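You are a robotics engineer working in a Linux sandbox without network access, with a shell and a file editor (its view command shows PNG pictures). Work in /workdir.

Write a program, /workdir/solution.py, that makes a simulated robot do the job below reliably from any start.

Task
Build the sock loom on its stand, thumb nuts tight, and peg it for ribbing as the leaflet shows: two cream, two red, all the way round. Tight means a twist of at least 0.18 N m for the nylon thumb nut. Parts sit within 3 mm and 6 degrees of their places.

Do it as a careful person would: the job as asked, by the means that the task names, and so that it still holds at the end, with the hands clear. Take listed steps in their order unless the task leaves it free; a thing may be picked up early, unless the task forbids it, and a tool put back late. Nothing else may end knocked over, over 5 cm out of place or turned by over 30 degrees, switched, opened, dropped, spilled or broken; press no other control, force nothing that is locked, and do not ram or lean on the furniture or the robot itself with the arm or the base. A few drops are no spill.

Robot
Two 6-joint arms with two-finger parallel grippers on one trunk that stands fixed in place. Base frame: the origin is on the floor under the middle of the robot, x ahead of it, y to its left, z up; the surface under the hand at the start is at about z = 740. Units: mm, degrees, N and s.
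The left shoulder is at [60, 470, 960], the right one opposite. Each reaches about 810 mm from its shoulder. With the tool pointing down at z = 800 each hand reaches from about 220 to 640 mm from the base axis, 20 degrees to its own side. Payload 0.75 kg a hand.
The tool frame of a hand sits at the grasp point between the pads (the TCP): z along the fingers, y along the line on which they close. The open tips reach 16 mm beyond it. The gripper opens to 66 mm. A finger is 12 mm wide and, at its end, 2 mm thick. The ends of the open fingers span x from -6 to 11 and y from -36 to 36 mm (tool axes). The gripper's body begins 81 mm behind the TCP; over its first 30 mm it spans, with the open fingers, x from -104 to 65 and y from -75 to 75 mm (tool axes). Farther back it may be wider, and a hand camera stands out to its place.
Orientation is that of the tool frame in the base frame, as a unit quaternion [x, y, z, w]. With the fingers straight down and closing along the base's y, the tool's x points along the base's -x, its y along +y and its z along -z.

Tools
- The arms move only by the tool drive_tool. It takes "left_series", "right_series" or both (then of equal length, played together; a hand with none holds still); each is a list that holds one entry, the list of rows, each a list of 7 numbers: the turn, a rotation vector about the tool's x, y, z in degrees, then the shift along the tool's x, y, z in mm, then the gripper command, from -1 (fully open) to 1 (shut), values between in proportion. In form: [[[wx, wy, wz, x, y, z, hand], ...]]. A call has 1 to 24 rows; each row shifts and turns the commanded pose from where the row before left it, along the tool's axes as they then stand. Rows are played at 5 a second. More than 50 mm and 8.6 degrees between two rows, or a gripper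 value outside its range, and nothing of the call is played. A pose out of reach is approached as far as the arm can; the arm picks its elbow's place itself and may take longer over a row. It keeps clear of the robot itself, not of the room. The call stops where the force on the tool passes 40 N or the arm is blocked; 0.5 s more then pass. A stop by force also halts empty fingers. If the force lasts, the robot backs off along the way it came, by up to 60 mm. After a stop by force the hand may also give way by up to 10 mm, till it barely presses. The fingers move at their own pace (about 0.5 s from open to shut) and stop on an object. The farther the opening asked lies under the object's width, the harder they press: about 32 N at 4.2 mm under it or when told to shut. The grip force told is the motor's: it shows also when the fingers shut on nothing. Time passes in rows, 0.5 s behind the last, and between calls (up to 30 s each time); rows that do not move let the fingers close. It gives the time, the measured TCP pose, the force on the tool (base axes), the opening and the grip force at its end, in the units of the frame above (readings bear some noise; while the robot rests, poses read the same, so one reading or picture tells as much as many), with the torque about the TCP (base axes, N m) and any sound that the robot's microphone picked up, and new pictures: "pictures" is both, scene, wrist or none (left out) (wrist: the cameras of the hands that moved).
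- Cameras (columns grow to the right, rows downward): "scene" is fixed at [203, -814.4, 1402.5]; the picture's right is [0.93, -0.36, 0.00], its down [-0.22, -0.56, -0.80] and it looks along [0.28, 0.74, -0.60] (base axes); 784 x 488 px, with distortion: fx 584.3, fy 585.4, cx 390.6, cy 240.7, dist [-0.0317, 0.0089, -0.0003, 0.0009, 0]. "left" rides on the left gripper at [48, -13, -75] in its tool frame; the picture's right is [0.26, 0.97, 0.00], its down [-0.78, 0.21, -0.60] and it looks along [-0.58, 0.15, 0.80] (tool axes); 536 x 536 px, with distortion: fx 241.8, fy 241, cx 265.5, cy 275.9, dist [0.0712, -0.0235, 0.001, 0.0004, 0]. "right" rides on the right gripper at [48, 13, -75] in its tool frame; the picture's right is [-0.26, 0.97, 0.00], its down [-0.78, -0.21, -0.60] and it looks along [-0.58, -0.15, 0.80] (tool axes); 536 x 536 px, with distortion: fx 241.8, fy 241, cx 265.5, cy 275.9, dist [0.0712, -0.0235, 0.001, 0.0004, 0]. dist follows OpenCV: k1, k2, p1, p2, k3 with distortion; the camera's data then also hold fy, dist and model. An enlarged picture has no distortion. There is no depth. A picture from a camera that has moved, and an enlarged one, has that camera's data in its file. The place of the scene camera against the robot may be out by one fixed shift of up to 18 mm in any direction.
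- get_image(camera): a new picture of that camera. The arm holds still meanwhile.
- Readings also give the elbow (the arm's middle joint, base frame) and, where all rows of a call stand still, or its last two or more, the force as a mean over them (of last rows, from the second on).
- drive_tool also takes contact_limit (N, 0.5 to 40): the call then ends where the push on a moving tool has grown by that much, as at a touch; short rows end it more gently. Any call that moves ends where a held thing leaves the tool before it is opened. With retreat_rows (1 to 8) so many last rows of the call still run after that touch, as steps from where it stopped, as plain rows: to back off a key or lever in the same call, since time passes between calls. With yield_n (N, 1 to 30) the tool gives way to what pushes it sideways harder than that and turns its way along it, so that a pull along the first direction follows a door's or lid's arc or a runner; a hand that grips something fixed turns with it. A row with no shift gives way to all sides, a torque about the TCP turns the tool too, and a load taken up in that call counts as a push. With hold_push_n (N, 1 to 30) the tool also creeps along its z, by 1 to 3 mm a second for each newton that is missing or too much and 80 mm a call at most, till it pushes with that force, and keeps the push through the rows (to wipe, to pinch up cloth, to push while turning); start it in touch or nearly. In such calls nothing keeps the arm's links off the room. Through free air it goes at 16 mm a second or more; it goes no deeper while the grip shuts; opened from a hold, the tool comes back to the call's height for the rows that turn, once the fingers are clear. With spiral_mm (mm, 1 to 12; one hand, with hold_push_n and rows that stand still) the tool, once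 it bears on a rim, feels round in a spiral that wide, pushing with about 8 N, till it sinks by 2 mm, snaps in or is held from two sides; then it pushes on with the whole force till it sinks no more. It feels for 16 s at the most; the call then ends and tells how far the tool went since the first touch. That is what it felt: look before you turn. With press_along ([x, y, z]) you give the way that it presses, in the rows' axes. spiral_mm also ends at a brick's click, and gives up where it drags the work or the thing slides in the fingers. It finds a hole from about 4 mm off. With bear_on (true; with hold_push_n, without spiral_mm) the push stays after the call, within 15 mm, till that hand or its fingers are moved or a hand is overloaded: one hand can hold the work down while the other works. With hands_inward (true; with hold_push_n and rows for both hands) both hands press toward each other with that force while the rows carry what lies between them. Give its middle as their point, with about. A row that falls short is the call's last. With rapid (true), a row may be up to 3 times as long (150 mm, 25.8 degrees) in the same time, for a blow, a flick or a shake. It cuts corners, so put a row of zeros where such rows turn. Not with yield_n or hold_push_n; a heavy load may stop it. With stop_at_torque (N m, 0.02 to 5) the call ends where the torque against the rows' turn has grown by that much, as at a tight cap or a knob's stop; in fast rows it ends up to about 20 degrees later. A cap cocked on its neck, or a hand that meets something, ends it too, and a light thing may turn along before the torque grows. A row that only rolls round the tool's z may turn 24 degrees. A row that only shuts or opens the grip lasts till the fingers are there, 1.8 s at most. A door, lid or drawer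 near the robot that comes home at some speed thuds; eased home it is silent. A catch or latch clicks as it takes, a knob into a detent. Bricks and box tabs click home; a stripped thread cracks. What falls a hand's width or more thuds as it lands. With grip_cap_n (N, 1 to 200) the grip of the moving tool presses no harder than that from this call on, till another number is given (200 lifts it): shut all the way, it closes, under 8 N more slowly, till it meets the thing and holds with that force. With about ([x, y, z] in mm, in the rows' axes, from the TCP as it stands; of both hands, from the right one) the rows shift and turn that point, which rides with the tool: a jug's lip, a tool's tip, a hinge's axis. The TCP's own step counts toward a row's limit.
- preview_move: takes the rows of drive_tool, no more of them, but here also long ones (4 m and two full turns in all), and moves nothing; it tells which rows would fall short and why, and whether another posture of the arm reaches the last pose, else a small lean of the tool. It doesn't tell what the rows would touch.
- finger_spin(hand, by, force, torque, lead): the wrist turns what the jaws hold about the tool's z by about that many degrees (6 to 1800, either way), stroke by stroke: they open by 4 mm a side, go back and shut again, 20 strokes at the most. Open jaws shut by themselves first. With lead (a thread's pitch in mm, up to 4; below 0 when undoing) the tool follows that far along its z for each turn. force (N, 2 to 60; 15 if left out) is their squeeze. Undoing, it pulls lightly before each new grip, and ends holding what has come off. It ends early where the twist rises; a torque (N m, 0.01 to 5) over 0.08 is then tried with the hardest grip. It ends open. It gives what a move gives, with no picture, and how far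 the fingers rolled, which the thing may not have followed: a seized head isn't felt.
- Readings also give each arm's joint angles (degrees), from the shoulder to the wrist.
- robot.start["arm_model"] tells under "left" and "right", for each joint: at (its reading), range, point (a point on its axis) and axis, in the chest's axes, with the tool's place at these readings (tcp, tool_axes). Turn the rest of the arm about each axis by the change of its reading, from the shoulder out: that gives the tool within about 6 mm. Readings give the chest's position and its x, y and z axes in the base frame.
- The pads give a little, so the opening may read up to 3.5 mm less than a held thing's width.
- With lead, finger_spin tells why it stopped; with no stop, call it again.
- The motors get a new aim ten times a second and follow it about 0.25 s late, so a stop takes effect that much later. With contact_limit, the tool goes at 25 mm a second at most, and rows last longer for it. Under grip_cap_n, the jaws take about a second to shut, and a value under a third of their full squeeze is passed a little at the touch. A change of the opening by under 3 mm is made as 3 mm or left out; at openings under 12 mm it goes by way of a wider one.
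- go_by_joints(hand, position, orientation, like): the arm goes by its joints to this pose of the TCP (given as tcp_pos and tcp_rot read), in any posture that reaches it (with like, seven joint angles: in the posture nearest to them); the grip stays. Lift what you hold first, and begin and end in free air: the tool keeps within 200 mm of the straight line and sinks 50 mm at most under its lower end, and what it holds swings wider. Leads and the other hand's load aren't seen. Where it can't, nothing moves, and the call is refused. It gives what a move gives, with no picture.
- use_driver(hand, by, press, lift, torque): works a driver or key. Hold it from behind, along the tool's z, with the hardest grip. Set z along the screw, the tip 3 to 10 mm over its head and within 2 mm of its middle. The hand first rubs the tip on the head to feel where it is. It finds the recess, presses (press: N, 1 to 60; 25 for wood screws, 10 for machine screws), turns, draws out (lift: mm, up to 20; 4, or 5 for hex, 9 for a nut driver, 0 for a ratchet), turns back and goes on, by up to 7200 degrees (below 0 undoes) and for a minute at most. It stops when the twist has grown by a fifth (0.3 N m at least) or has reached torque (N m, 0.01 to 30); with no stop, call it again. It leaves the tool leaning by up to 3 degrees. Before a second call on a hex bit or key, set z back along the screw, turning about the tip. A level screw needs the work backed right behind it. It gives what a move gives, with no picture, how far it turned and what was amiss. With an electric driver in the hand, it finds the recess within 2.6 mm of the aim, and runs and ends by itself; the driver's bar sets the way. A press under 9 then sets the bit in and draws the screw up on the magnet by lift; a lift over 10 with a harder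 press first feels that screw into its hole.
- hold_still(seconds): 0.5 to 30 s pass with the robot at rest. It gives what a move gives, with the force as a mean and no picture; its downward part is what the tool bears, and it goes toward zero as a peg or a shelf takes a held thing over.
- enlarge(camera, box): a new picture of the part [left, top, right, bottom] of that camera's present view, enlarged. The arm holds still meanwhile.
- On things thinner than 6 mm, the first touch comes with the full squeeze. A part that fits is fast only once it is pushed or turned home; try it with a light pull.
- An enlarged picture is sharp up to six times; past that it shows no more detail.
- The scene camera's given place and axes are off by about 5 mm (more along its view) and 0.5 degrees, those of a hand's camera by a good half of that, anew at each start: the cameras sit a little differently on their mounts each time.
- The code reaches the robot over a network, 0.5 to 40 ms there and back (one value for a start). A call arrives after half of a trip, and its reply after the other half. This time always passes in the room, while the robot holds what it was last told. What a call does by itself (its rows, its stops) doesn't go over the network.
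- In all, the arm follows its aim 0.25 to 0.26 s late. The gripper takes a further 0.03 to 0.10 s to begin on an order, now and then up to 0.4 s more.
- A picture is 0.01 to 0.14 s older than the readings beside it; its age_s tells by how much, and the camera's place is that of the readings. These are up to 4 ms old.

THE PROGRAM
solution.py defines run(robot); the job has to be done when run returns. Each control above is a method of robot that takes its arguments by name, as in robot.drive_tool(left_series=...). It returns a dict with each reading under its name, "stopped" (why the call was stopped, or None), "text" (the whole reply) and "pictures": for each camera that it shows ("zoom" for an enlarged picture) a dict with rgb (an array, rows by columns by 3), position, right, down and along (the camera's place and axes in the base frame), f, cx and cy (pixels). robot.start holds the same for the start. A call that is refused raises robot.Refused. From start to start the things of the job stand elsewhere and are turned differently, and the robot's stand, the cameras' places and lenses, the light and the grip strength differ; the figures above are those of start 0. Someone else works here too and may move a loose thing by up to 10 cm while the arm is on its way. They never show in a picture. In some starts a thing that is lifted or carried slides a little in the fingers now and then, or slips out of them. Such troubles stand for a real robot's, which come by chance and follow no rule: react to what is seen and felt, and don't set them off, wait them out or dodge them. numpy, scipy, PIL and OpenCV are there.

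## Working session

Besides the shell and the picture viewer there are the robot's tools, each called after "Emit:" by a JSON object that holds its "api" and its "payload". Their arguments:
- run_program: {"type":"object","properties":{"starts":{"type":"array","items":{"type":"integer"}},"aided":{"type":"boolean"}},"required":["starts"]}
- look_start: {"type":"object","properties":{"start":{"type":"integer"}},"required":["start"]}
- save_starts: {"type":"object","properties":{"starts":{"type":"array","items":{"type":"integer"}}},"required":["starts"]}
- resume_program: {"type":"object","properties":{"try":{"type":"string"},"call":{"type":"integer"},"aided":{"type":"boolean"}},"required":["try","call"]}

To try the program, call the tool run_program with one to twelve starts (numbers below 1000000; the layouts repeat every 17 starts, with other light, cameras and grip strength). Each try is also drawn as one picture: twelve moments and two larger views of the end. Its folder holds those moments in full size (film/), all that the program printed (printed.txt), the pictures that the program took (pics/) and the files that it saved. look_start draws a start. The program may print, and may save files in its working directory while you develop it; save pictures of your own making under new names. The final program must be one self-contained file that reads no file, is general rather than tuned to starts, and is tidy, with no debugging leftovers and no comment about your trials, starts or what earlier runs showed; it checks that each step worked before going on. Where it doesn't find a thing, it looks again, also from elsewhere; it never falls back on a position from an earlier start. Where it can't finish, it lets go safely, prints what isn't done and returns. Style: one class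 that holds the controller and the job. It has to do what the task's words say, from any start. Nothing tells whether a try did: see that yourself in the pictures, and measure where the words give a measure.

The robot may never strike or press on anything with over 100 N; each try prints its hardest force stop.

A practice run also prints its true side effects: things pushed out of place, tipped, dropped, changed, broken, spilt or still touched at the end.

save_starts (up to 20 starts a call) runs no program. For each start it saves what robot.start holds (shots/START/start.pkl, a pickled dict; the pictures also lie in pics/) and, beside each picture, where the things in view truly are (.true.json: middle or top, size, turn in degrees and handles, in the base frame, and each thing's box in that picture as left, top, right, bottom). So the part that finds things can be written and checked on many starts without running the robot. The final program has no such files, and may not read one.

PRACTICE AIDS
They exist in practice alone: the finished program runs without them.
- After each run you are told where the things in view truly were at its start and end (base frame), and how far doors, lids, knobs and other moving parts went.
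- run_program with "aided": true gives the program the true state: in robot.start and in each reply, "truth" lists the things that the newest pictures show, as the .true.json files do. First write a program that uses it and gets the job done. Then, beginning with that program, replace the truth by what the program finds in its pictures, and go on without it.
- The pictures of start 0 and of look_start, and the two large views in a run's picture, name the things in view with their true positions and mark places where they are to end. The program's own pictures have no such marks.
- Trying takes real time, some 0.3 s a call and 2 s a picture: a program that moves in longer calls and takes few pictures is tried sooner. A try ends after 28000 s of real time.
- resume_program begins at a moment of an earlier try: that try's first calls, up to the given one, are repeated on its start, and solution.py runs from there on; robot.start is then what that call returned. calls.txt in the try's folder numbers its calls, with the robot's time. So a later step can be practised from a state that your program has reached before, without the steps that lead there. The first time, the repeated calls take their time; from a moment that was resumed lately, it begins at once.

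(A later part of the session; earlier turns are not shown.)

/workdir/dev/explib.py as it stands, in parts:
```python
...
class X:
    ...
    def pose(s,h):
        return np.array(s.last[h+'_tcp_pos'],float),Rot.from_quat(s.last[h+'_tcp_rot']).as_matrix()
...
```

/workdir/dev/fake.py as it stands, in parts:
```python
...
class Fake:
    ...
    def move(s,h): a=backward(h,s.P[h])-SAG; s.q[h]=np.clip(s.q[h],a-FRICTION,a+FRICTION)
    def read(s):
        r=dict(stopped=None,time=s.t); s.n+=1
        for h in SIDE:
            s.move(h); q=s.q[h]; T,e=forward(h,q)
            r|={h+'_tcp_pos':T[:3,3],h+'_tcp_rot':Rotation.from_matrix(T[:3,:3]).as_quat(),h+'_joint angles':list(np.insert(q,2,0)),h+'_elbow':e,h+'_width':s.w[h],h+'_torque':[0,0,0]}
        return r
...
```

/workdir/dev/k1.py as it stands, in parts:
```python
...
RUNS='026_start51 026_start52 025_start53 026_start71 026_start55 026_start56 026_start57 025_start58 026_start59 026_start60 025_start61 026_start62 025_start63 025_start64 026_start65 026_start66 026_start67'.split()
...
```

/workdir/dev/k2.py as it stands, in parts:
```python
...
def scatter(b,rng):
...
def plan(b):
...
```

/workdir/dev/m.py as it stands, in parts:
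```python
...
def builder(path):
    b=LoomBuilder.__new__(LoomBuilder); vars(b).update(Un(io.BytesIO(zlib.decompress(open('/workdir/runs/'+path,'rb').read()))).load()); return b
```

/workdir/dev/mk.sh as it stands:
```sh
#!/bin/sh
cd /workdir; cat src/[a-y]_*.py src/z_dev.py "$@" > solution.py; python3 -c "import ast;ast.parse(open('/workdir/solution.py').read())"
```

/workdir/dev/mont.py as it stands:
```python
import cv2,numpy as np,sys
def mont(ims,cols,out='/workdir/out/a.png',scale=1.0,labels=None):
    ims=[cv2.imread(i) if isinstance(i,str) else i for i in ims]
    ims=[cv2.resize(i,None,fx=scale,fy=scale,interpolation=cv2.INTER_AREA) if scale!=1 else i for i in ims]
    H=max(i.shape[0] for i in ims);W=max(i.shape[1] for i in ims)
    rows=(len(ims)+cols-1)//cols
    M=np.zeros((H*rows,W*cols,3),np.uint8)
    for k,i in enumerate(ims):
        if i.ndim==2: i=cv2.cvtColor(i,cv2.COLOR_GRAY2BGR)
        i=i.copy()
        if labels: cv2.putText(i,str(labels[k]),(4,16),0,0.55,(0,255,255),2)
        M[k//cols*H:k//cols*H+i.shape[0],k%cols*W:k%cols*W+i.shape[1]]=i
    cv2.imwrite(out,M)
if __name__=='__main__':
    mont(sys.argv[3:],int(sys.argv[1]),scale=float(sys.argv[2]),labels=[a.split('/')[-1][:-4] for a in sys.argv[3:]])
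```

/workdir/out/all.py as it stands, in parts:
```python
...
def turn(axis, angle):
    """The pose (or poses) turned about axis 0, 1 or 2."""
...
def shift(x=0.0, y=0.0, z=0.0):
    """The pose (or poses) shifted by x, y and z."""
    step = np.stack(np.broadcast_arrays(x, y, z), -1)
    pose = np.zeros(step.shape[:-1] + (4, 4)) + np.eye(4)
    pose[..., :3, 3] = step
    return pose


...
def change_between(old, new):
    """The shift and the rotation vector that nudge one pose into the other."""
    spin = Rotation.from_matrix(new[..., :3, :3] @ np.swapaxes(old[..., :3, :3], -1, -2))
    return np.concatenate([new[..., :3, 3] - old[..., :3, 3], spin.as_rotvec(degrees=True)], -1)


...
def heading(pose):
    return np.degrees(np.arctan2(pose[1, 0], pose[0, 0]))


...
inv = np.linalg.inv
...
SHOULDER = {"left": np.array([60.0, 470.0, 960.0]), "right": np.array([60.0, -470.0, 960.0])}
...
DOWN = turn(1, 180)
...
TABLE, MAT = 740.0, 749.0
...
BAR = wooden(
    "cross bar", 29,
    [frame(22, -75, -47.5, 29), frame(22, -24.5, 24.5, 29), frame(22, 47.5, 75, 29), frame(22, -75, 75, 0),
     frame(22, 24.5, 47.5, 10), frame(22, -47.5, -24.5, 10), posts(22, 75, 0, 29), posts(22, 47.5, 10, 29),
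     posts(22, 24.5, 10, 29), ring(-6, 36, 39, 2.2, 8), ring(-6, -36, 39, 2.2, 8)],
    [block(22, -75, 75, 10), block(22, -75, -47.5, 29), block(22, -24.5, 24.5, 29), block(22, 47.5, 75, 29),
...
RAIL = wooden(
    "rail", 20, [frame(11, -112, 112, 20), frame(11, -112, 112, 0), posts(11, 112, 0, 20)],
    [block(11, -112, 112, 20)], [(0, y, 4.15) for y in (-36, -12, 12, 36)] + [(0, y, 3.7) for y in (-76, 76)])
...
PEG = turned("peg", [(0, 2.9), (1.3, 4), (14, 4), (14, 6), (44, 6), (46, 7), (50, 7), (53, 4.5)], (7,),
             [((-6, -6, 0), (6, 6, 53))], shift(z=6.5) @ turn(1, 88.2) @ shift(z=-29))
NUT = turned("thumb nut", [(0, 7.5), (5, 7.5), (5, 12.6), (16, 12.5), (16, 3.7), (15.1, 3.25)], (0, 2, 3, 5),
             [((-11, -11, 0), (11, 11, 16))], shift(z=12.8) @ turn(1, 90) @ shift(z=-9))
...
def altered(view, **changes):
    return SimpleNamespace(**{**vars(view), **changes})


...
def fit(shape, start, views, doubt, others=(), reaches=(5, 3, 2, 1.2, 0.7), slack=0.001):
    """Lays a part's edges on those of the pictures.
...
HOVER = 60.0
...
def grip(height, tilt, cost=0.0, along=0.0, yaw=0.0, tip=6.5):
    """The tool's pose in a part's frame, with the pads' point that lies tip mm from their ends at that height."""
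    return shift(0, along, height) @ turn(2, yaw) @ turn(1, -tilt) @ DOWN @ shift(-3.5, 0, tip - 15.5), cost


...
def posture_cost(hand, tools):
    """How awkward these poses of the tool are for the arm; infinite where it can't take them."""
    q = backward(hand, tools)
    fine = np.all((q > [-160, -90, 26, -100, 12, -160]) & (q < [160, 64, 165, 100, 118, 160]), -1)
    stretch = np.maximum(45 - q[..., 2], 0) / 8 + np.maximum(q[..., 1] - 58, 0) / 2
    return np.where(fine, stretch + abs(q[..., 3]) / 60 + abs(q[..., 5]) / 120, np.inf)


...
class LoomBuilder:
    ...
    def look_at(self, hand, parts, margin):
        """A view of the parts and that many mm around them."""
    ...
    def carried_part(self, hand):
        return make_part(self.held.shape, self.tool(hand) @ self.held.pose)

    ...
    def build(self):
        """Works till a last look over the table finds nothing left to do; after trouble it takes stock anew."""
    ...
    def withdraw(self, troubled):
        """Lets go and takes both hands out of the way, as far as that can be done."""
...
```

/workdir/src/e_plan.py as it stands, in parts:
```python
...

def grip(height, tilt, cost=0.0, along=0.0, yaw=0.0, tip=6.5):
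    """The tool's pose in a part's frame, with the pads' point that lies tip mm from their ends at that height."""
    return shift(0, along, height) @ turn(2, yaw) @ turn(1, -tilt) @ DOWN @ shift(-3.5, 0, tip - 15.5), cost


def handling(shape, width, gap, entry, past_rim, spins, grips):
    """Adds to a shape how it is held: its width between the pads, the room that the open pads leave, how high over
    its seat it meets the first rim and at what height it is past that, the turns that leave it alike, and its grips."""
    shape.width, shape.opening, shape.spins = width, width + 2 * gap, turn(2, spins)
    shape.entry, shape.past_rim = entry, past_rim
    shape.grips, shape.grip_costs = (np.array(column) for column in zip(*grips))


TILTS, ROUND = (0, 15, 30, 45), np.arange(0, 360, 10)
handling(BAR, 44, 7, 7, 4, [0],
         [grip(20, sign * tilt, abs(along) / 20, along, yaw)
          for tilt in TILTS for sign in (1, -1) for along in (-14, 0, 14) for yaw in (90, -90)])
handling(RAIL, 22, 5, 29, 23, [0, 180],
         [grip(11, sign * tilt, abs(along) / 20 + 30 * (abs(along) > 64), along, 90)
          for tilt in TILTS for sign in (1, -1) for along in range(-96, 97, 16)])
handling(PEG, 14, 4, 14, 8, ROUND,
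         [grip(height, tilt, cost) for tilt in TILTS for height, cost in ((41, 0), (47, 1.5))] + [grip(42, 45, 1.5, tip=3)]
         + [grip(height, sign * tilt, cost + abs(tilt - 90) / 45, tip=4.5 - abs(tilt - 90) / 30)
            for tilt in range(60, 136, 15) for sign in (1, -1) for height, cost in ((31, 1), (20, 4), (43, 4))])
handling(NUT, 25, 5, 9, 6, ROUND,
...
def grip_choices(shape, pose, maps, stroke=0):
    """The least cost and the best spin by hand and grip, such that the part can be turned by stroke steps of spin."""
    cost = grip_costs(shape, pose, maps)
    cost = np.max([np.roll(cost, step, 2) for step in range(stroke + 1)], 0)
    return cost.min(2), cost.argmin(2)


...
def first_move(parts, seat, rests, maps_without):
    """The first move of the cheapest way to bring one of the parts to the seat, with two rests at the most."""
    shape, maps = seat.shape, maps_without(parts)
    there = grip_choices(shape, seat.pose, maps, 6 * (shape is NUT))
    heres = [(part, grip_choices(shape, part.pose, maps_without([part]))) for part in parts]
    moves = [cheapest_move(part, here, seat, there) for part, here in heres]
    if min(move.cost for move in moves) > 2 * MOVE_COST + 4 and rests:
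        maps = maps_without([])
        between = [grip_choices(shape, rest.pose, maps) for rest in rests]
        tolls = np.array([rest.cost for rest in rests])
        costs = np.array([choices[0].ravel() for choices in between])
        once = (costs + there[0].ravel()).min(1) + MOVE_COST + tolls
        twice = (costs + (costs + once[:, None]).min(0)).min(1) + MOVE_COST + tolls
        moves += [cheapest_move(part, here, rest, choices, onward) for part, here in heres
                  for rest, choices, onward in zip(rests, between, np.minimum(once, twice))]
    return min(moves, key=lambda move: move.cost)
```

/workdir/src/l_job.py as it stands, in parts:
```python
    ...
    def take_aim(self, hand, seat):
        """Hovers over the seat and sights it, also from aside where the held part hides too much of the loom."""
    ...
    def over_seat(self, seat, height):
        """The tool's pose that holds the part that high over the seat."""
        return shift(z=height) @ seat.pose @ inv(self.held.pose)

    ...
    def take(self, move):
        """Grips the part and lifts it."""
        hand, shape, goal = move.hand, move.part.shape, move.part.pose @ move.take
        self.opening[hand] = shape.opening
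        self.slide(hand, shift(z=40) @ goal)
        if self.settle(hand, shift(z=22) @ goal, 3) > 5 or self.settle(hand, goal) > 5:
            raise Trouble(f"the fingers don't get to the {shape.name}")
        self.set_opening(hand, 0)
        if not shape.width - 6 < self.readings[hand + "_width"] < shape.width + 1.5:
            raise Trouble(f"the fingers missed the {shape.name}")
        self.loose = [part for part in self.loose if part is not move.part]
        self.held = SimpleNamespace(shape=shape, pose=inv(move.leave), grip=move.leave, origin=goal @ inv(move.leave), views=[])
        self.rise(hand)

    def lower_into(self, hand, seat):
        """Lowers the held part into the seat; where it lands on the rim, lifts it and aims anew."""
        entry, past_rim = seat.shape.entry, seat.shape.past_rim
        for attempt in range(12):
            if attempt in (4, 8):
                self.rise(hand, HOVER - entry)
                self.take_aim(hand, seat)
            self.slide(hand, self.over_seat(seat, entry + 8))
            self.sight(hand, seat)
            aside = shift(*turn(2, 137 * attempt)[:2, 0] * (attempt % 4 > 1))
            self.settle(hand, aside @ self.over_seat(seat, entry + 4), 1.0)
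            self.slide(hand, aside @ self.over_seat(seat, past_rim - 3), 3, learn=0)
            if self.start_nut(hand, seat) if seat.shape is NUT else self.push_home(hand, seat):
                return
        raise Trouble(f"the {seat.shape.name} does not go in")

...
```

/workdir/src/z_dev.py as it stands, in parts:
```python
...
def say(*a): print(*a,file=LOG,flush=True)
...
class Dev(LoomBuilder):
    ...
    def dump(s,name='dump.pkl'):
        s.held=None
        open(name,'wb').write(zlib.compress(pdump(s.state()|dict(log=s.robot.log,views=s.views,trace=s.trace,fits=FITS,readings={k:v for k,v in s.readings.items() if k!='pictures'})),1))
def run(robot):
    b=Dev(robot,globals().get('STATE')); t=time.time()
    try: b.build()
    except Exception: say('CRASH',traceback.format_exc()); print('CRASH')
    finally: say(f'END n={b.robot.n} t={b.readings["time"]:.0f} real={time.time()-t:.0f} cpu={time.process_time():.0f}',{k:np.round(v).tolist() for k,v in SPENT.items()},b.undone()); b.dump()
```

```bash
cd /workdir; rm dev/state.py; cat > dev/k4.py <<'E'
exec(open('/workdir/dev/m.py').read())
def g2(height,tilt,along,yaw,slant,tip=6.5): return shift(0,along,height)@turn(1,slant)@grip(0,tilt,0,0,yaw,tip)[0]
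def reach(shape,G,poses):
    T=poses[:,None,None]@shape.spins@G[:,None]
    c=np.maximum(posture_cost('right',T),posture_cost('right',shift(z=HOVER)@T))
    ok=np.isfinite(c)&(-T[...,2,2]>np.cos(np.radians(52)))
    return ok.any((1,2))
for shape,h,al,yaws in((RAIL,11,range(-64,65,16),(90,)),(BAR,20,(-14,0,14),(90,-90))):
    print(shape.name)
    for d in (580,600,620,640,660,680,700,720):
        P=np.array([shift(60+d*np.cos(b),-470+d*np.sin(b),MAT)@turn(2,a) for b in (0.1,0.35,0.6) for a in range(0,180,5)])
        base=reach(shape,shape.grips,P); row=[base.mean()]
        for sl,ti in(((10,),(0,20,-20)),((15,),(0,20,-20)),((20,),(0,20,-20)),((20,),(0,20,-20,40,-40)),((30,),(0,20,-20,40,-40))):
            G=np.array([g2(h,t,a,y,s*k) for s in sl for k in(1,-1) for t in ti for a in al for y in yaws])
            row.append((base|reach(shape,G,P)).mean())
        print(d,np.round(row,2))
E
python3 dev/k4.py
python3 - <<'E'
exec(open('/workdir/dev/k1.py').read().split("if __name__")[0])
for shape in (RAIL,BAR,PEG,NUT):
    d=[]
    for run in RUNS:
        b=builder(run+'/ck86.pkl')
        d+=[min(np.linalg.norm(p.pose[:2,3]-S[:2]) for S in SHOULDER.values()) for p in b.loose if p.shape is shape]
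    print(shape.name,np.sort(d)[-12:].round())
E
```

```text
rail
580 [1. 1. 1. 1. 1. 1.]
600 [0.86 1.   1.   1.   1.   1.  ]
620 [0.78 1.   1.   1.   1.   1.  ]
640 [0.69 0.82 0.97 1.   1.   1.  ]
660 [0.64 0.75 0.81 0.92 0.92 1.  ]
680 [0.58 0.64 0.69 0.79 0.79 1.  ]
700 [0.53 0.53 0.58 0.68 0.68 0.81]
720 [0.47 0.47 0.47 0.53 0.58 0.69]
cross bar
580 [1. 1. 1. 1. 1. 1.]
600 [0.86 1.   1.   1.   1.   1.  ]
620 [0.75 1.   1.   1.   1.   1.  ]
640 [0.64 0.81 1.   1.   1.   1.  ]
660 [0.56 0.64 0.75 0.92 0.92 1.  ]
680 [0.47 0.47 0.53 0.69 0.69 1.  ]
700 [0.36 0.36 0.36 0.36 0.58 0.75]
720 [0.23 0.23 0.23 0.23 0.42 0.55]
rail [562. 563. 568. 578. 578. 580. 584. 589. 597. 603. 617. 622.]
cross bar [482. 488. 506. 530. 546. 546. 561. 565. 574. 582. 587. 630.]
peg [639. 642. 643. 646. 650. 651. 666. 673. 675. 675. 676. 701.]
thumb nut [548. 550. 555. 560. 564. 568. 573. 577. 578. 578. 582. 610.]
```

```bash
cd /workdir; cp -r src out/src_bak5; python3 - <<'E'
import re
p='src/e_plan.py'; s=open(p).read()
s=s.replace('''def grip(height, tilt, cost=0.0, along=0.0, yaw=0.0, tip=6.5):
    """The tool's pose in a part's frame, with the pads' point that lies tip mm from their ends at that height."""
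    return shift(0, along, height) @ turn(2, yaw) @ turn(1, -tilt) @ DOWN @ shift(-3.5, 0, tip - 15.5), cost
''','''def grip(height, tilt, cost=0.0, along=0.0, yaw=0.0, tip=6.5, slant=0.0):
    """The tool's pose in a part's frame, with the pads' point that lies tip mm from their ends at that height."""
    spot = shift(0, along, height) @ turn(1, slant)
    return spot @ turn(2, yaw) @ turn(1, -tilt) @ DOWN @ shift(-3.5, 0, tip - 15.5), cost


def slanted(tools):
    """Whether the pads meet the part askew.  Such a grip reaches farther, but only serves to fetch the part nearer."""
    return abs(tools[..., 2, 1]) > 0.1
''')
s=s.replace('''TILTS, ROUND = (0, 15, 30, 45), np.arange(0, 360, 10)
handling(BAR, 44, 7, 7, 4, [0],
         [grip(20, sign * tilt, abs(along) / 20, along, yaw)
          for tilt in TILTS for sign in (1, -1) for along in (-14, 0, 14) for yaw in (90, -90)])
handling(RAIL, 22, 5, 29, 23, [0, 180],
         [grip(11, sign * tilt, abs(along) / 20 + 30 * (abs(along) > 64), along, 90)
          for tilt in TILTS for sign in (1, -1) for along in range(-96, 97, 16)])
''','''TILTS, ROUND = (0, 15, 30, 45), np.arange(0, 360, 10)
SLANTS = list(product((-20, -10, 10, 20), (-20, 0, 20)))
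handling(BAR, 44, 7, 7, 4, [0],
         [grip(20, sign * tilt, abs(along) / 20, along, yaw)
          for tilt in TILTS for sign in (1, -1) for along in (-14, 0, 14) for yaw in (90, -90)]
         + [grip(17, tilt, 30, along, yaw, 3, slant) for slant, tilt in SLANTS for along in (-14, 0, 14) for yaw in (90, -90)])
handling(RAIL, 22, 5, 29, 23, [0, 180],
         [grip(11, sign * tilt, abs(along) / 20 + 30 * (abs(along) > 64), along, 90)
          for tilt in TILTS for sign in (1, -1) for along in range(-96, 97, 16)]
         + [grip(12, tilt, 30 + abs(along) / 20, along, 90, 3, slant) for slant, tilt in SLANTS for along in range(-64, 65, 16)])
''')
s=s.replace('''    there = grip_choices(shape, seat.pose, maps, 6 * (shape is NUT))
''','''    there = grip_choices(shape, seat.pose, maps, 6 * (shape is NUT))
    there[0][:, slanted(shape.grips)] = np.inf
''')
open(p,'w').write(s)
p='src/l_job.py'; s=open(p).read()
s=s.replace('''        if not shape.width - 6 < self.readings[hand + "_width"] < shape.width + 1.5:''','''        if not -6 < self.readings[hand + "_width"] - shape.width < (7 if slanted(move.take) else 1.5):''')
s=s.replace('''        self.take_aim(hand, seat)
        if seat.in_loom or seat.hosts:
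            self.lower_into''','''        if slanted(self.held.grip):
            self.reach(hand, self.over_seat(seat, HOVER))
        else:
            self.take_aim(hand, seat)
        if seat.in_loom or seat.hosts:
            self.lower_into''')
open(p,'w').write(s)
E
diff -r out/src_bak5 src | head -70
cat > dev/k5.py <<'E'
exec(open('/workdir/dev/k2.py').read().split("if __name__=='__main__':\n  for")[0])
for seed in map(int,sys.argv[1:]):
    b=builder(RUNS[seed%17]+'/ck86.pkl'); scatter(b,np.random.default_rng(seed)); b.steps=b.steps[:2]; t=time.time(); r=plan(b); print(seed,r,round(time.time()-t),flush=True)
E
(python3 dev/k5.py 2 13 14 31 > out/k2a.txt & python3 dev/k5.py 46 47 63 > out/k2b.txt; wait); cat out/k2a.txt out/k2b.txt
```

```text
diff -r out/src_bak5/e_plan.py src/e_plan.py
9c9
< def grip(height, tilt, cost=0.0, along=0.0, yaw=0.0, tip=6.5):
---
> def grip(height, tilt, cost=0.0, along=0.0, yaw=0.0, tip=6.5, slant=0.0):
11c11,17
<     return shift(0, along, height) @ turn(2, yaw) @ turn(1, -tilt) @ DOWN @ shift(-3.5, 0, tip - 15.5), cost
---
>     spot = shift(0, along, height) @ turn(1, slant)
>     return spot @ turn(2, yaw) @ turn(1, -tilt) @ DOWN @ shift(-3.5, 0, tip - 15.5), cost
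> 
> 
> def slanted(tools):
>     """Whether the pads meet the part askew.  Such a grip reaches farther, but only serves to fetch the part nearer."""
>     return abs(tools[..., 2, 1]) > 0.1
22a29
> SLANTS = list(product((-20, -10, 10, 20), (-20, 0, 20)))
25c32,33
<           for tilt in TILTS for sign in (1, -1) for along in (-14, 0, 14) for yaw in (90, -90)])
---
>           for tilt in TILTS for sign in (1, -1) for along in (-14, 0, 14) for yaw in (90, -90)]
>          + [grip(17, tilt, 30, along, yaw, 3, slant) for slant, tilt in SLANTS for along in (-14, 0, 14) for yaw in (90, -90)])
28c36,37
<           for tilt in TILTS for sign in (1, -1) for along in range(-96, 97, 16)])
---
>           for tilt in TILTS for sign in (1, -1) for along in range(-96, 97, 16)]
>          + [grip(12, tilt, 30 + abs(along) / 20, along, 90, 3, slant) for slant, tilt in SLANTS for along in range(-64, 65, 16)])
112a122
>     there[0][:, slanted(shape.grips)] = np.inf
diff -r out/src_bak5/l_job.py src/l_job.py
79c79
<         if not shape.width - 6 < self.readings[hand + "_width"] < shape.width + 1.5:
---
>         if not -6 < self.readings[hand + "_width"] - shape.width < (7 if slanted(move.take) else 1.5):
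144c144,147
<         self.take_aim(hand, seat)
---
>         if slanted(self.held.grip):
>             self.reach(hand, self.over_seat(seat, HOVER))
>         else:
>             self.take_aim(hand, seat)
2 [] 6
13 [] 5
14 [] 3
31 [] 5
46 [] 4
47 [] 5
63 [] 4
```

```bash
cd /workdir; cat > dev/x6.py <<'E'
FIRST=[]
_gc=grip_choices
def grip_choices(shape,pose,maps,stroke=0):
    c,s=_gc(shape,pose,maps,stroke)
    for k,(sh,p) in enumerate(FIRST):
        if sh is shape and np.linalg.norm(p[:2,3]-pose[:2,3])<10 and abs(np.sin(np.radians(heading(p)-heading(pose))))<0.1:
            sl=abs(shape.grips[:,2,1]); keep=(sl>0.3) if k!=3 else ((sl>0.1)&(sl<0.3))
            if np.isfinite(c[:,keep]).any(): c[:,~keep]=np.inf
    return c,s
class Dev2(Dev):
    def learn_table(s):
        super().learn_table(); FIRST.extend((p.shape,p.pose.copy()) for p in s.loose if p.shape.profile is None)
    def work(s):
        full=s.steps
        if all(x.filled for st in full[:2] for x in st): raise KeyError('done')
        return super().work()
    def take(s,m):
        say('  SLANT',round(np.degrees(np.arcsin(m.take[2,1]))))
        super().take(m); say('  WIDTH',s.readings[m.hand+'_width'])
        if slanted(m.take):
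            v=s.look_at(m.hand,[s.carried_part(m.hand)],30); v=altered(v,camera=s.mount[m.hand],free=v.between)
            a=np.degrees(np.arcsin(m.take[2,1])); pv=shift(3.5,0,9)
            for ang in (0,5,-5,10,-10,20,-20):
                r=fit(s.held.shape,pv@turn(0,ang)@inv(pv)@s.held.pose,[v],(2,2,2,3,2,2)); say('     roll',ang,v.n,round(r.share,2),np.round(change_between(s.held.pose,r.pose),1))
def run(robot):
    b=Dev2(robot); t=time.time()
    try: b.build()
    except KeyError: b.withdraw(False)
    except Exception: say('CRASH',traceback.format_exc()); print('CRASH')
    finally: say(f'END n={b.robot.n} t={b.readings["time"]:.0f}'); b.dump()
E
sh dev/mk.sh dev/x6.py
```

```text
(no output)
```

Emit:
{"api": "run_program", "payload": {"starts": [0,3,5,9], "aided": true}}

```text
start 0: the program ran to its end; ended at 370 s after 252 calls; force stops 0; side effects: none; picture: runs/027_start0/film.png
truly, at the start (base frame, mm): loom cross bar middle [337.0, 250.0, 768.0], turned 179.0 degrees; loom cross bar middle [539.0, 195.0, 768.0], turned -26.0 degrees; loom rail middle [565.0, -305.0, 759.0], turned -90.0 degrees; loom rail middle [625.0, -305.0, 759.0], turned -90.0 degrees; knit peg middle [419.0, -282.0, 775.0], turned -128.0 degrees; knit peg middle [524.0, -344.0, 775.0], turned 154.0 degrees; purl peg middle [674.0, -375.0, 775.0], turned 180.0 degrees; purl peg middle [459.0, -442.0, 775.0], turned 81.0 degrees; knit peg middle [520.0, -191.0, 775.0], turned -63.0 degrees; knit peg middle [520.0, -452.0, 775.0], turned 54.0 degrees; purl peg middle [525.0, -397.0, 775.0], turned -128.0 degrees; purl peg middle [564.0, -448.0, 775.0], turned 131.0 degrees; knit peg middle [529.0, -268.0, 775.0], turned -111.0 degrees; knit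 peg middle [660.0, -176.0, 775.0], turned 178.0 degrees; purl peg middle [520.0, -305.0, 775.0], turned -61.0 degrees; purl peg middle [673.0, -211.0, 775.0], turned 171.0 degrees
truly, at the end (base frame, mm): loom cross bar middle [486.0, 40.0, 786.0], turned 90.0 degrees; loom cross bar middle [486.0, -99.0, 786.0], turned -90.0 degrees; loom rail middle [450.0, -28.0, 787.0], turned 90.0 degrees; loom rail middle [522.0, -29.0, 787.0], turned 90.0 degrees; knit peg middle [419.0, -282.0, 775.0], turned -128.0 degrees; knit peg middle [524.0, -344.0, 775.0], turned 154.0 degrees; purl peg middle [674.0, -375.0, 775.0], turned 180.0 degrees; purl peg middle [459.0, -442.0, 775.0], turned 81.0 degrees; knit peg middle [520.0, -452.0, 775.0], turned 54.0 degrees; purl peg middle [525.0, -397.0, 775.0], turned -128.0 degrees; purl peg middle [564.0, -448.0, 775.0], turned 131.0 degrees; knit peg middle [529.0, -268.0, 775.0], turned -111.0 degrees; knit peg middle [660.0, -176.0, 775.0], turned 178.0 degrees; purl peg middle [520.0, -305.0, 775.0], turned -61.0 degrees; purl peg middle [673.0, -211.0, 775.0], turned 171.0 degrees; nylon thumb nut middle [359.0, 363.0, 757.0], turned -90.0 degrees

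start 3: the program ran to its end; ended at 612 s after 447 calls; force stops 0; side effects: none; picture: runs/027_start3/film.png
truly, at the start (base frame, mm): loom cross bar middle [345.0, 227.0, 768.0], turned -130.0 degrees; loom cross bar middle [595.0, 258.0, 768.0], turned -178.0 degrees; loom rail middle [491.0, -257.0, 759.0], turned 88.0 degrees; loom rail middle [575.0, -255.0, 759.0], turned -90.0 degrees; knit peg middle [472.0, -417.0, 775.0], turned 164.0 degrees; knit peg middle [528.0, -273.0, 775.0], turned 1.0 degrees; purl peg middle [390.0, -438.0, 766.0], turned 152.0 degrees; purl peg middle [524.0, -400.0, 775.0], turned -163.0 degrees; knit peg middle [529.0, -367.0, 775.0], turned -110.0 degrees; knit peg middle [382.0, -136.0, 775.0], turned 101.0 degrees; purl peg middle [434.0, -345.0, 781.0], turned -77.0 degrees; purl peg middle [634.0, -251.0, 766.0], turned -94.0 degrees; knit peg middle [368.0, -213.0, 775.0], turned -69.0 degrees; knit peg middle [635.0, -296.0, 766.0], turned -36.0 degrees; purl peg middle [367.0, -330.0, 775.0], turned -29.0 degrees; purl peg middle [608.0, -147.0, 775.0], turned 125.0 degrees
truly, at the end (base frame, mm): loom cross bar middle [436.0, -51.0, 786.0], turned -90.0 degrees; loom cross bar middle [436.0, 89.0, 786.0], turned 90.0 degrees; loom rail middle [472.0, 19.0, 787.0], turned 90.0 degrees; loom rail middle [400.0, 19.0, 787.0], turned -90.0 degrees; knit peg middle [472.0, -417.0, 775.0], turned 164.0 degrees; knit peg middle [528.0, -273.0, 775.0], turned 1.0 degrees; purl peg middle [390.0, -438.0, 766.0], turned 152.0 degrees; purl peg middle [524.0, -400.0, 775.0], turned -163.0 degrees; knit peg middle [529.0, -367.0, 775.0], turned -110.0 degrees; knit peg middle [382.0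, -136.0, 775.0], turned 101.0 degrees; purl peg middle [434.0, -345.0, 781.0], turned -77.0 degrees; purl peg middle [634.0, -251.0, 766.0], turned -94.0 degrees; knit peg middle [368.0, -213.0, 775.0], turned -69.0 degrees; knit peg middle [635.0, -296.0, 766.0], turned -36.0 degrees; purl peg middle [367.0, -330.0, 775.0], turned -29.0 degrees; purl peg middle [608.0, -147.0, 775.0], turned 125.0 degrees
Trouble: the cross bar is not where it was
Trouble: a pose is out of reach

start 5: the program ran to its end; ended at 481 s after 323 calls; force stops 0; side effects: none; picture: runs/027_start5/film.png
truly, at the start (base frame, mm): loom cross bar middle [453.0, 195.0, 768.0], turned -102.0 degrees; loom cross bar middle [571.0, 333.0, 768.0], turned -57.0 degrees; loom rail middle [515.0, -255.0, 759.0], turned -90.0 degrees; loom rail middle [575.0, -255.0, 759.0], turned -90.0 degrees; knit peg middle [657.0, -284.0, 746.0], turned 90.0 degrees; knit peg middle [369.0, -146.0, 775.0], turned -176.0 degrees; purl peg middle [611.0, -227.0, 775.0], turned 53.0 degrees; purl peg middle [614.0, -321.0, 775.0], turned 117.0 degrees; knit peg middle [367.0, -189.0, 775.0], turned -71.0 degrees; knit peg middle [475.0, -329.0, 775.0], turned -48.0 degrees; purl peg middle [472.0, -173.0, 775.0], turned -62.0 degrees; purl peg middle [424.0, -403.0, 775.0], turned 99.0 degrees; knit peg middle [421.0, -444.0, 766.0], turned 75.0 degrees; knit peg middle [441.0, -132.0, 775.0], turned -15.0 degrees; purl peg middle [407.0, -129.0, 775.0], turned 169.0 degrees; purl peg middle [366.0, -273.0, 775.0], turned 65.0 degrees
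truly, at the end (base frame, mm): loom cross bar middle [445.0, -52.0, 786.0], turned -88.0 degrees; loom cross bar middle [440.0, 87.0, 786.0], turned 92.0 degrees; loom rail middle [478.0, 18.0, 787.0], turned -88.0 degrees; loom rail middle [407.0, 16.0, 787.0], turned -88.0 degrees; knit peg middle [369.0, -146.0, 775.0], turned -176.0 degrees; knit peg middle [367.0, -189.0, 775.0], turned -71.0 degrees; purl peg middle [472.0, -173.0, 775.0], turned -62.0 degrees; purl peg middle [424.0, -403.0, 775.0], turned 99.0 degrees; knit peg middle [421.0, -444.0, 766.0], turned 75.0 degrees; knit peg middle [441.0, -132.0, 775.0], turned -15.0 degrees; purl peg middle [407.0, -129.0, 775.0], turned 169.0 degrees; purl peg middle [366.0, -273.0, 775.0], turned 65.0 degrees; nylon thumb nut middle [375.0, 375.0, 757.0], turned -90.0 degrees; nylon thumb nut middle [435.0, 375.0, 757.0], turned -90.0 degrees; nylon thumb nut middle [571.0, 461.0, 757.0], turned 128.0 degrees; nylon thumb nut middle [335.0, 391.0, 757.0], turned -89.0 degrees
Trouble: the rail is not as it should be in the fingers

start 9: the program ran to its end; ended at 512 s after 371 calls; force stops 0; side effects: none; picture: runs/027_start9/film.png
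truly, at the start (base frame, mm): loom cross bar middle [542.0, 58.0, 768.0], turned 4.0 degrees; loom cross bar middle [359.0, 260.0, 768.0], turned 82.0 degrees; loom rail middle [457.0, -373.0, 759.0], turned -94.0 degrees; loom rail middle [525.0, -305.0, 759.0], turned -90.0 degrees; knit peg middle [491.0, -195.0, 775.0], turned -30.0 degrees; knit peg middle [316.0, -352.0, 775.0], turned 69.0 degrees; purl peg middle [492.0, -227.0, 775.0], turned -81.0 degrees; purl peg middle [384.0, -359.0, 781.0], turned -90.0 degrees; knit peg middle [407.0, -465.0, 775.0], turned 101.0 degrees; knit peg middle [383.0, -183.0, 775.0], turned -177.0 degrees; purl peg middle [452.0, -214.0, 775.0], turned -89.0 degrees; purl peg middle [323.0, -471.0, 775.0], turned 152.0 degrees; knit peg middle [356.0, -442.0, 775.0], turned 133.0 degrees; knit peg middle [574.0, -362.0, 775.0], turned -80.0 degrees; purl peg middle [416.0, -224.0, 775.0], turned -74.0 degrees; purl peg middle [364.0, -493.0, 766.0], turned -148.0 degrees
truly, at the end (base frame, mm): loom cross bar middle [386.0, 41.0, 786.0], turned 90.0 degrees; loom cross bar middle [386.0, -99.0, 786.0], turned -90.0 degrees; loom rail middle [350.0, -28.0, 787.0], turned -90.0 degrees; loom rail middle [422.0, -28.0, 787.0], turned -90.0 degrees; knit peg middle [491.0, -195.0, 775.0], turned -30.0 degrees; knit peg middle [316.0, -352.0, 775.0], turned 69.0 degrees; purl peg middle [492.0, -227.0, 775.0], turned -81.0 degrees; purl peg middle [384.0, -359.0, 781.0], turned -90.0 degrees; knit peg middle [407.0, -465.0, 775.0], turned 101.0 degrees; knit peg middle [383.0, -183.0, 775.0], turned -177.0 degrees; purl peg middle [452.0, -214.0, 775.0], turned -89.0 degrees; purl peg middle [323.0, -471.0, 775.0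], turned 152.0 degrees; knit peg middle [356.0, -442.0, 775.0], turned 133.0 degrees; knit peg middle [574.0, -362.0, 775.0], turned -80.0 degrees; purl peg middle [416.0, -224.0, 775.0], turned -74.0 degrees; purl peg middle [364.0, -493.0, 766.0], turned -148.0 degrees
Trouble: stopped in row 7 (right hand): the held thing left the tool; the commanded pose is now the measured one
Trouble: stopped in row 7 (right hand): the held thing left the tool; the commanded pose is now the measured one
```

```bash
cd /workdir; for s in 0 3 5 9; do echo == $s; grep -E "MOVE|SLANT|WIDTH|TROUBLE|CONFIRM|SOUND|STOP|roll" runs/027_start$s/log.txt | awk '/roll/{ if($4>b){b=$4;l=$0}; n++; if(n==7){print l; n=0;b=0}; next} {print}' | cut -c1-190; done
```

```text
== 0
MOVE n=86 t=106 cros(333,253,750) -> rest [426. 176. 748.] left 53.1 tilt 10 10 grip [ -2. -18.  29.]
  SLANT 10
  WIDTH 43.8
     roll 0 95 0.98 [-0.8  2.  -2.3 -6.7  0.  -0.1]
MOVE n=101 t=159 cros(426,176,748) -> seat [484.  46. 766.] left 10.4 tilt 15 15 grip [ 0. -6. 28.]
  SLANT 0
  WIDTH 43.5
  CONFIRM True
MOVE n=127 t=190 cros(536,202,750) -> rest [357. -80. 748.] left 58.5 tilt 28 28 grip [ 4. 13. 29.]
  SLANT 20
  WIDTH 43.8
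     roll -5 136 0.94 [ -0.8   5.1  -0.6 -15.8  -0.7   6.8]
MOVE n=142 t=214 cros(357,-80,748) -> seat [487. -94. 766.] right 9.6 tilt 0 0 grip [ 0. -3. 29.]
  SLANT 0
  WIDTH 43.2
  CONFIRM True
MOVE n=169 t=250 rail(631,-296,749) -> rest [ 358. -160.  747.] right 60.5 tilt 21 20 grip [-4.  3. 24.]
  SLANT -20
  WIDTH 20.9
     roll 0 178 0.93 [ 0.2 -3.6 -1.3 20.7  0.1  0.2]
MOVE n=184 t=276 rail(358,-160,747) -> seat [522. -24. 775.] right 13.0 tilt 30 30 grip [ 0. 24. 17.]
  SLANT 0
  WIDTH 21.5
  CONFIRM True
MOVE n=208 t=308 rail(571,-297,749) -> rest [ 358. -120.  747.] right 63.8 tilt 28 28 grip [  4. -56.  22.]
  SLANT -20
  WIDTH 21.2
     roll 0 219 0.82 [ 0.5 -3.5 -0.9 19.6  0.3  7.7]
MOVE n=226 t=338 rail(358,-120,747) -> seat [450. -25. 775.] right 10.0 tilt 15 15 grip [ 0.  1. 21.]
  SLANT 0
  WIDTH 21.2
  CONFIRM True
== 3
MOVE n=86 t=105 cros(593,258,751) -> rest [454. 220. 749.] left 52.3 tilt 11 10 grip [ -2. -18.  29.]
  SLANT 10
  WIDTH 43.5
     roll 0 95 0.95 [-0.1  2.9 -1.3 -7.7  0.2 -0.3]
MOVE n=102 t=162 cros(454,220,749) -> seat [434.  90. 767.] left 8.9 tilt 0 0 grip [ 0.  3. 29.]
  SLANT 0
  WIDTH 43.5
  CONFIRM True
MOVE n=128 t=198 cros(343,226,750) -> rest [306.   0. 749.] left 57.4 tilt 20 20 grip [ -4. -18.  29.]
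  SLANT 20
  WIDTH 43.4
     roll -10 137 0.55 [  0.2   5.2   6.3 -16.9  -2.2  -0.5]
MOVE n=143 t=220 cros(306,0,749) -> seat [434. -50. 767.] right 10.3 tilt 0 0 grip [ 0.  3. 29.]
TROUBLE the cross bar is not where it was < approach < work < work < work < build < run < <module>
MOVE n=203 t=271 cros(315,1,750) -> rest [ 306. -160.  749.] right 56.3 tilt 20 20 grip [-4. 18. 29.]
  SLANT -20
  WIDTH 43.8
     roll 0 211 0.94 [ 0.7 -3.8  7.2 14.4 -0.   0. ]
MOVE n=217 t=309 cros(306,-160,749) -> seat [434. -50. 767.] right 9.4 tilt 0 0 grip [ 0.  3. 29.]
MOVE n=221 t=313 cros(314,-159,749) -> seat [434. -50. 767.] right 9.4 tilt 0 0 grip [ 0.  3. 29.]
  SLANT 0
  WIDTH 43.3
  CONFIRM True
MOVE n=240 t=337 rail(491,-257,749) -> rest [305. -80. 749.] right 57.7 tilt 20 20 grip [ 4. -3. 24.]
  SLANT -20
  WIDTH 21.0
     roll 5 249 0.95 [ 0.1 -4.3 -3.4 20.6  0.3  0. ]
MOVE n=255 t=362 rail(305,-80,749) -> seat [469.  20. 777.] left 9.6 tilt 15 15 grip [-0. -1. 21.]
  SLANT 0
  WIDTH 21.3
  CONFIRM True
MOVE n=285 t=402 rail(575,-255,749) -> rest [307. -40. 749.] right 57.0 tilt 28 28 grip [-4.  8. 22.]
  SLANT -20
  WIDTH 21.4
     roll 5 296 0.92 [ 1.6 -4.3 -3.2 18.8  0.6  7.1]
MOVE n=302 t=431 rail(307,-40,749) -> seat [399.  18. 777.] left 8.7 tilt 0 0 grip [-0. -3. 20.]
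MOVE n=306 t=440 rail(303,-48,749) -> seat [399.  18. 777.] left 9.3 tilt 0 0 grip [ 0. 12. 20.]
  SLANT 0
  WIDTH 21.0
TROUBLE a pose is out of reach < play < play < follow < slide < slide < settle < lower_into
STOP 368 ght_width: 32.3 | right_grip_force: 0.1 | right_joint angles: [-0.7, -17.6, 0.0, 117.0, 1.4, 79.1, -5.9] | right_elbow: [26.0, -469.9, 1264.0] | left joints allow a turn about the t
MOVE n=424 t=553 rail(301,-95,749) -> seat [399.  19. 777.] left 9.9 tilt 15 15 grip [-0. -1. 21.]
  SLANT 0
  WIDTH 21.4
  CONFIRM True
== 5
MOVE n=86 t=106 cros(572,333,749) -> rest [308. 160. 749.] left 52.1 tilt 10 10 grip [ -2. -18.  29.]
  SLANT 10
  WIDTH 44.4
     roll 0 97 0.98 [-0.7  0.8 -1.9 -3.9 -0.2  0.1]
MOVE n=103 t=161 cros(308,160,749) -> seat [436.  90. 767.] left 9.4 tilt 0 0 grip [ 0. -3. 29.]
  SLANT 0
  WIDTH 43.4
  CONFIRM True
MOVE n=131 t=196 cros(454,195,749) -> rest [ 308. -120.  748.] left 57.7 tilt 28 28 grip [-4.  1. 29.]
  SLANT 20
  WIDTH 45.8
     roll 0 142 0.88 [ 2.8  1.   3.6 -6.9  0.1  3.6]
MOVE n=148 t=224 cros(308,-120,748) -> seat [435. -49. 766.] right 9.4 tilt 0 0 grip [ 0.  3. 29.]
  SLANT 0
  WIDTH 43.2
  CONFIRM True
MOVE n=171 t=258 rail(516,-255,749) -> rest [307. -80. 749.] right 56.8 tilt 20 20 grip [-4.  3. 24.]
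  SLANT -20
  WIDTH 21.6
     roll -5 181 0.9 [ 0.8 -3.1 -0.7 17.5 -0.1  0.2]
MOVE n=187 t=284 rail(307,-80,749) -> seat [471.  19. 777.] left 9.7 tilt 15 15 grip [-0. -1. 21.]
  SLANT 0
  WIDTH 21.4
  CONFIRM True
MOVE n=213 t=321 rail(576,-255,749) -> rest [308.   0. 748.] right 55.7 tilt 21 20 grip [-4.  3. 24.]
  SLANT -20
  WIDTH 21.1
     roll 0 224 0.94 [-0.9 -3.3  2.7 19.8  0.6  0.1]
MOVE n=230 t=351 rail(308,0,748) -> seat [400.  18. 776.] left 8.5 tilt 0 0 grip [-0. -3. 20.]
MOVE n=234 t=360 rail(316,5,749) -> seat [400.  18. 776.] left 11.2 tilt 0 0 grip [ 0. 28. 20.]
  SLANT 0
  WIDTH 21.6
TROUBLE the rail is not as it should be in the fingers < measure_held < measure_held < sight < take_aim < take_aim < put < work
MOVE n=299 t=417 rail(326,4,749) -> seat [407.  16. 776.] left 12.5 tilt 1 0 grip [-0. -3. 20.]
  SLANT 0
  WIDTH 21.4
  CONFIRM True
== 9
MOVE n=86 t=104 cros(541,63,749) -> rest [405. 174. 749.] left 53.3 tilt 22 22 grip [ 2. 13. 30.]
  SLANT 10
  WIDTH 45.6
     roll 0 95 0.94 [ 1.  -0.   0.  -0.3  0.   0.1]
MOVE n=101 t=157 cros(405,174,749) -> seat [384.  44. 767.] left 8.8 tilt 0 0 grip [ 0.  3. 29.]
  SLANT 0
  WIDTH 43.4
  CONFIRM True
MOVE n=127 t=187 cros(356,264,750) -> rest [256. 120. 749.] left 57.5 tilt 20 20 grip [-4. 18. 29.]
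  SLANT -20
  WIDTH 46.3
     roll 5 137 0.96 [-0.7 -0.7  2.7  5.5 -0.3 -0.1]
MOVE n=143 t=212 cros(256,120,749) -> seat [385. -96. 767.] right 10.3 tilt 15 15 grip [ 0. -1. 30.]
  SLANT 0
TROUBLE stopped in row 7 (right hand): the held thing left the tool; the commanded pose is now the measured one < play < play < follow < slide < slide < rise < take
STOP 152 _elbow: [155.0, -206.0, 1083.0] | right joints allow a turn about the tool's z of: [200.0, -150.0] | chest position: [-0.0, -0.1, 960.1] | chest axes: [[1.0, 0.0, 0.0], [0.0, 1.0, 0
MOVE n=206 t=268 cros(256,118,750) -> seat [385. -96. 766.] right 9.9 tilt 15 15 grip [ 0. -1. 30.]
  SLANT 0
  WIDTH 43.4
  CONFIRM True
MOVE n=230 t=315 rail(528,-300,748) -> rest [ 257. -160.  749.] right 56.1 tilt 19 20 grip [ 4.  3. 24.]
  SLANT 20
  WIDTH 21.1
     roll 0 240 0.74 [ 1.3 -0.5 -3.9 -2.4  1.   0.5]
MOVE n=246 t=341 rail(257,-160,749) -> seat [421. -26. 777.] right 8.9 tilt 0 0 grip [ 0.  3. 20.]
  SLANT 0
  WIDTH 21.4
  CONFIRM True
MOVE n=269 t=370 rail(460,-369,748) -> rest [ 257. -160.  749.] right 55.8 tilt 20 20 grip [-4. -3. 24.]
  SLANT 20
  WIDTH 21.2
     roll -5 278 0.91 [  0.2   4.9   3.1 -22.4  -0.   -0. ]
MOVE n=284 t=394 rail(257,-160,749) -> seat [349. -25. 777.] right 8.5 tilt 0 0 grip [ 0.  3. 20.]
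  SLANT 0
TROUBLE stopped in row 7 (right hand): the held thing left the tool; the commanded pose is now the measured one < play < play < follow < slide < slide < rise < take
STOP 293 _elbow: [135.0, -345.9, 1228.9] | right joints allow a turn about the tool's z of: [210.0, -140.0] | chest position: [-0.0, -0.1, 960.1] | chest axes: [[1.0, 0.0, 0.0], [0.0, 1.0, 0
MOVE n=347 t=447 rail(249,-162,749) -> seat [350. -26. 777.] right 9.6 tilt 1 0 grip [ 0.  3. 20.]
  SLANT 0
  WIDTH 21.2
  CONFIRM True
```

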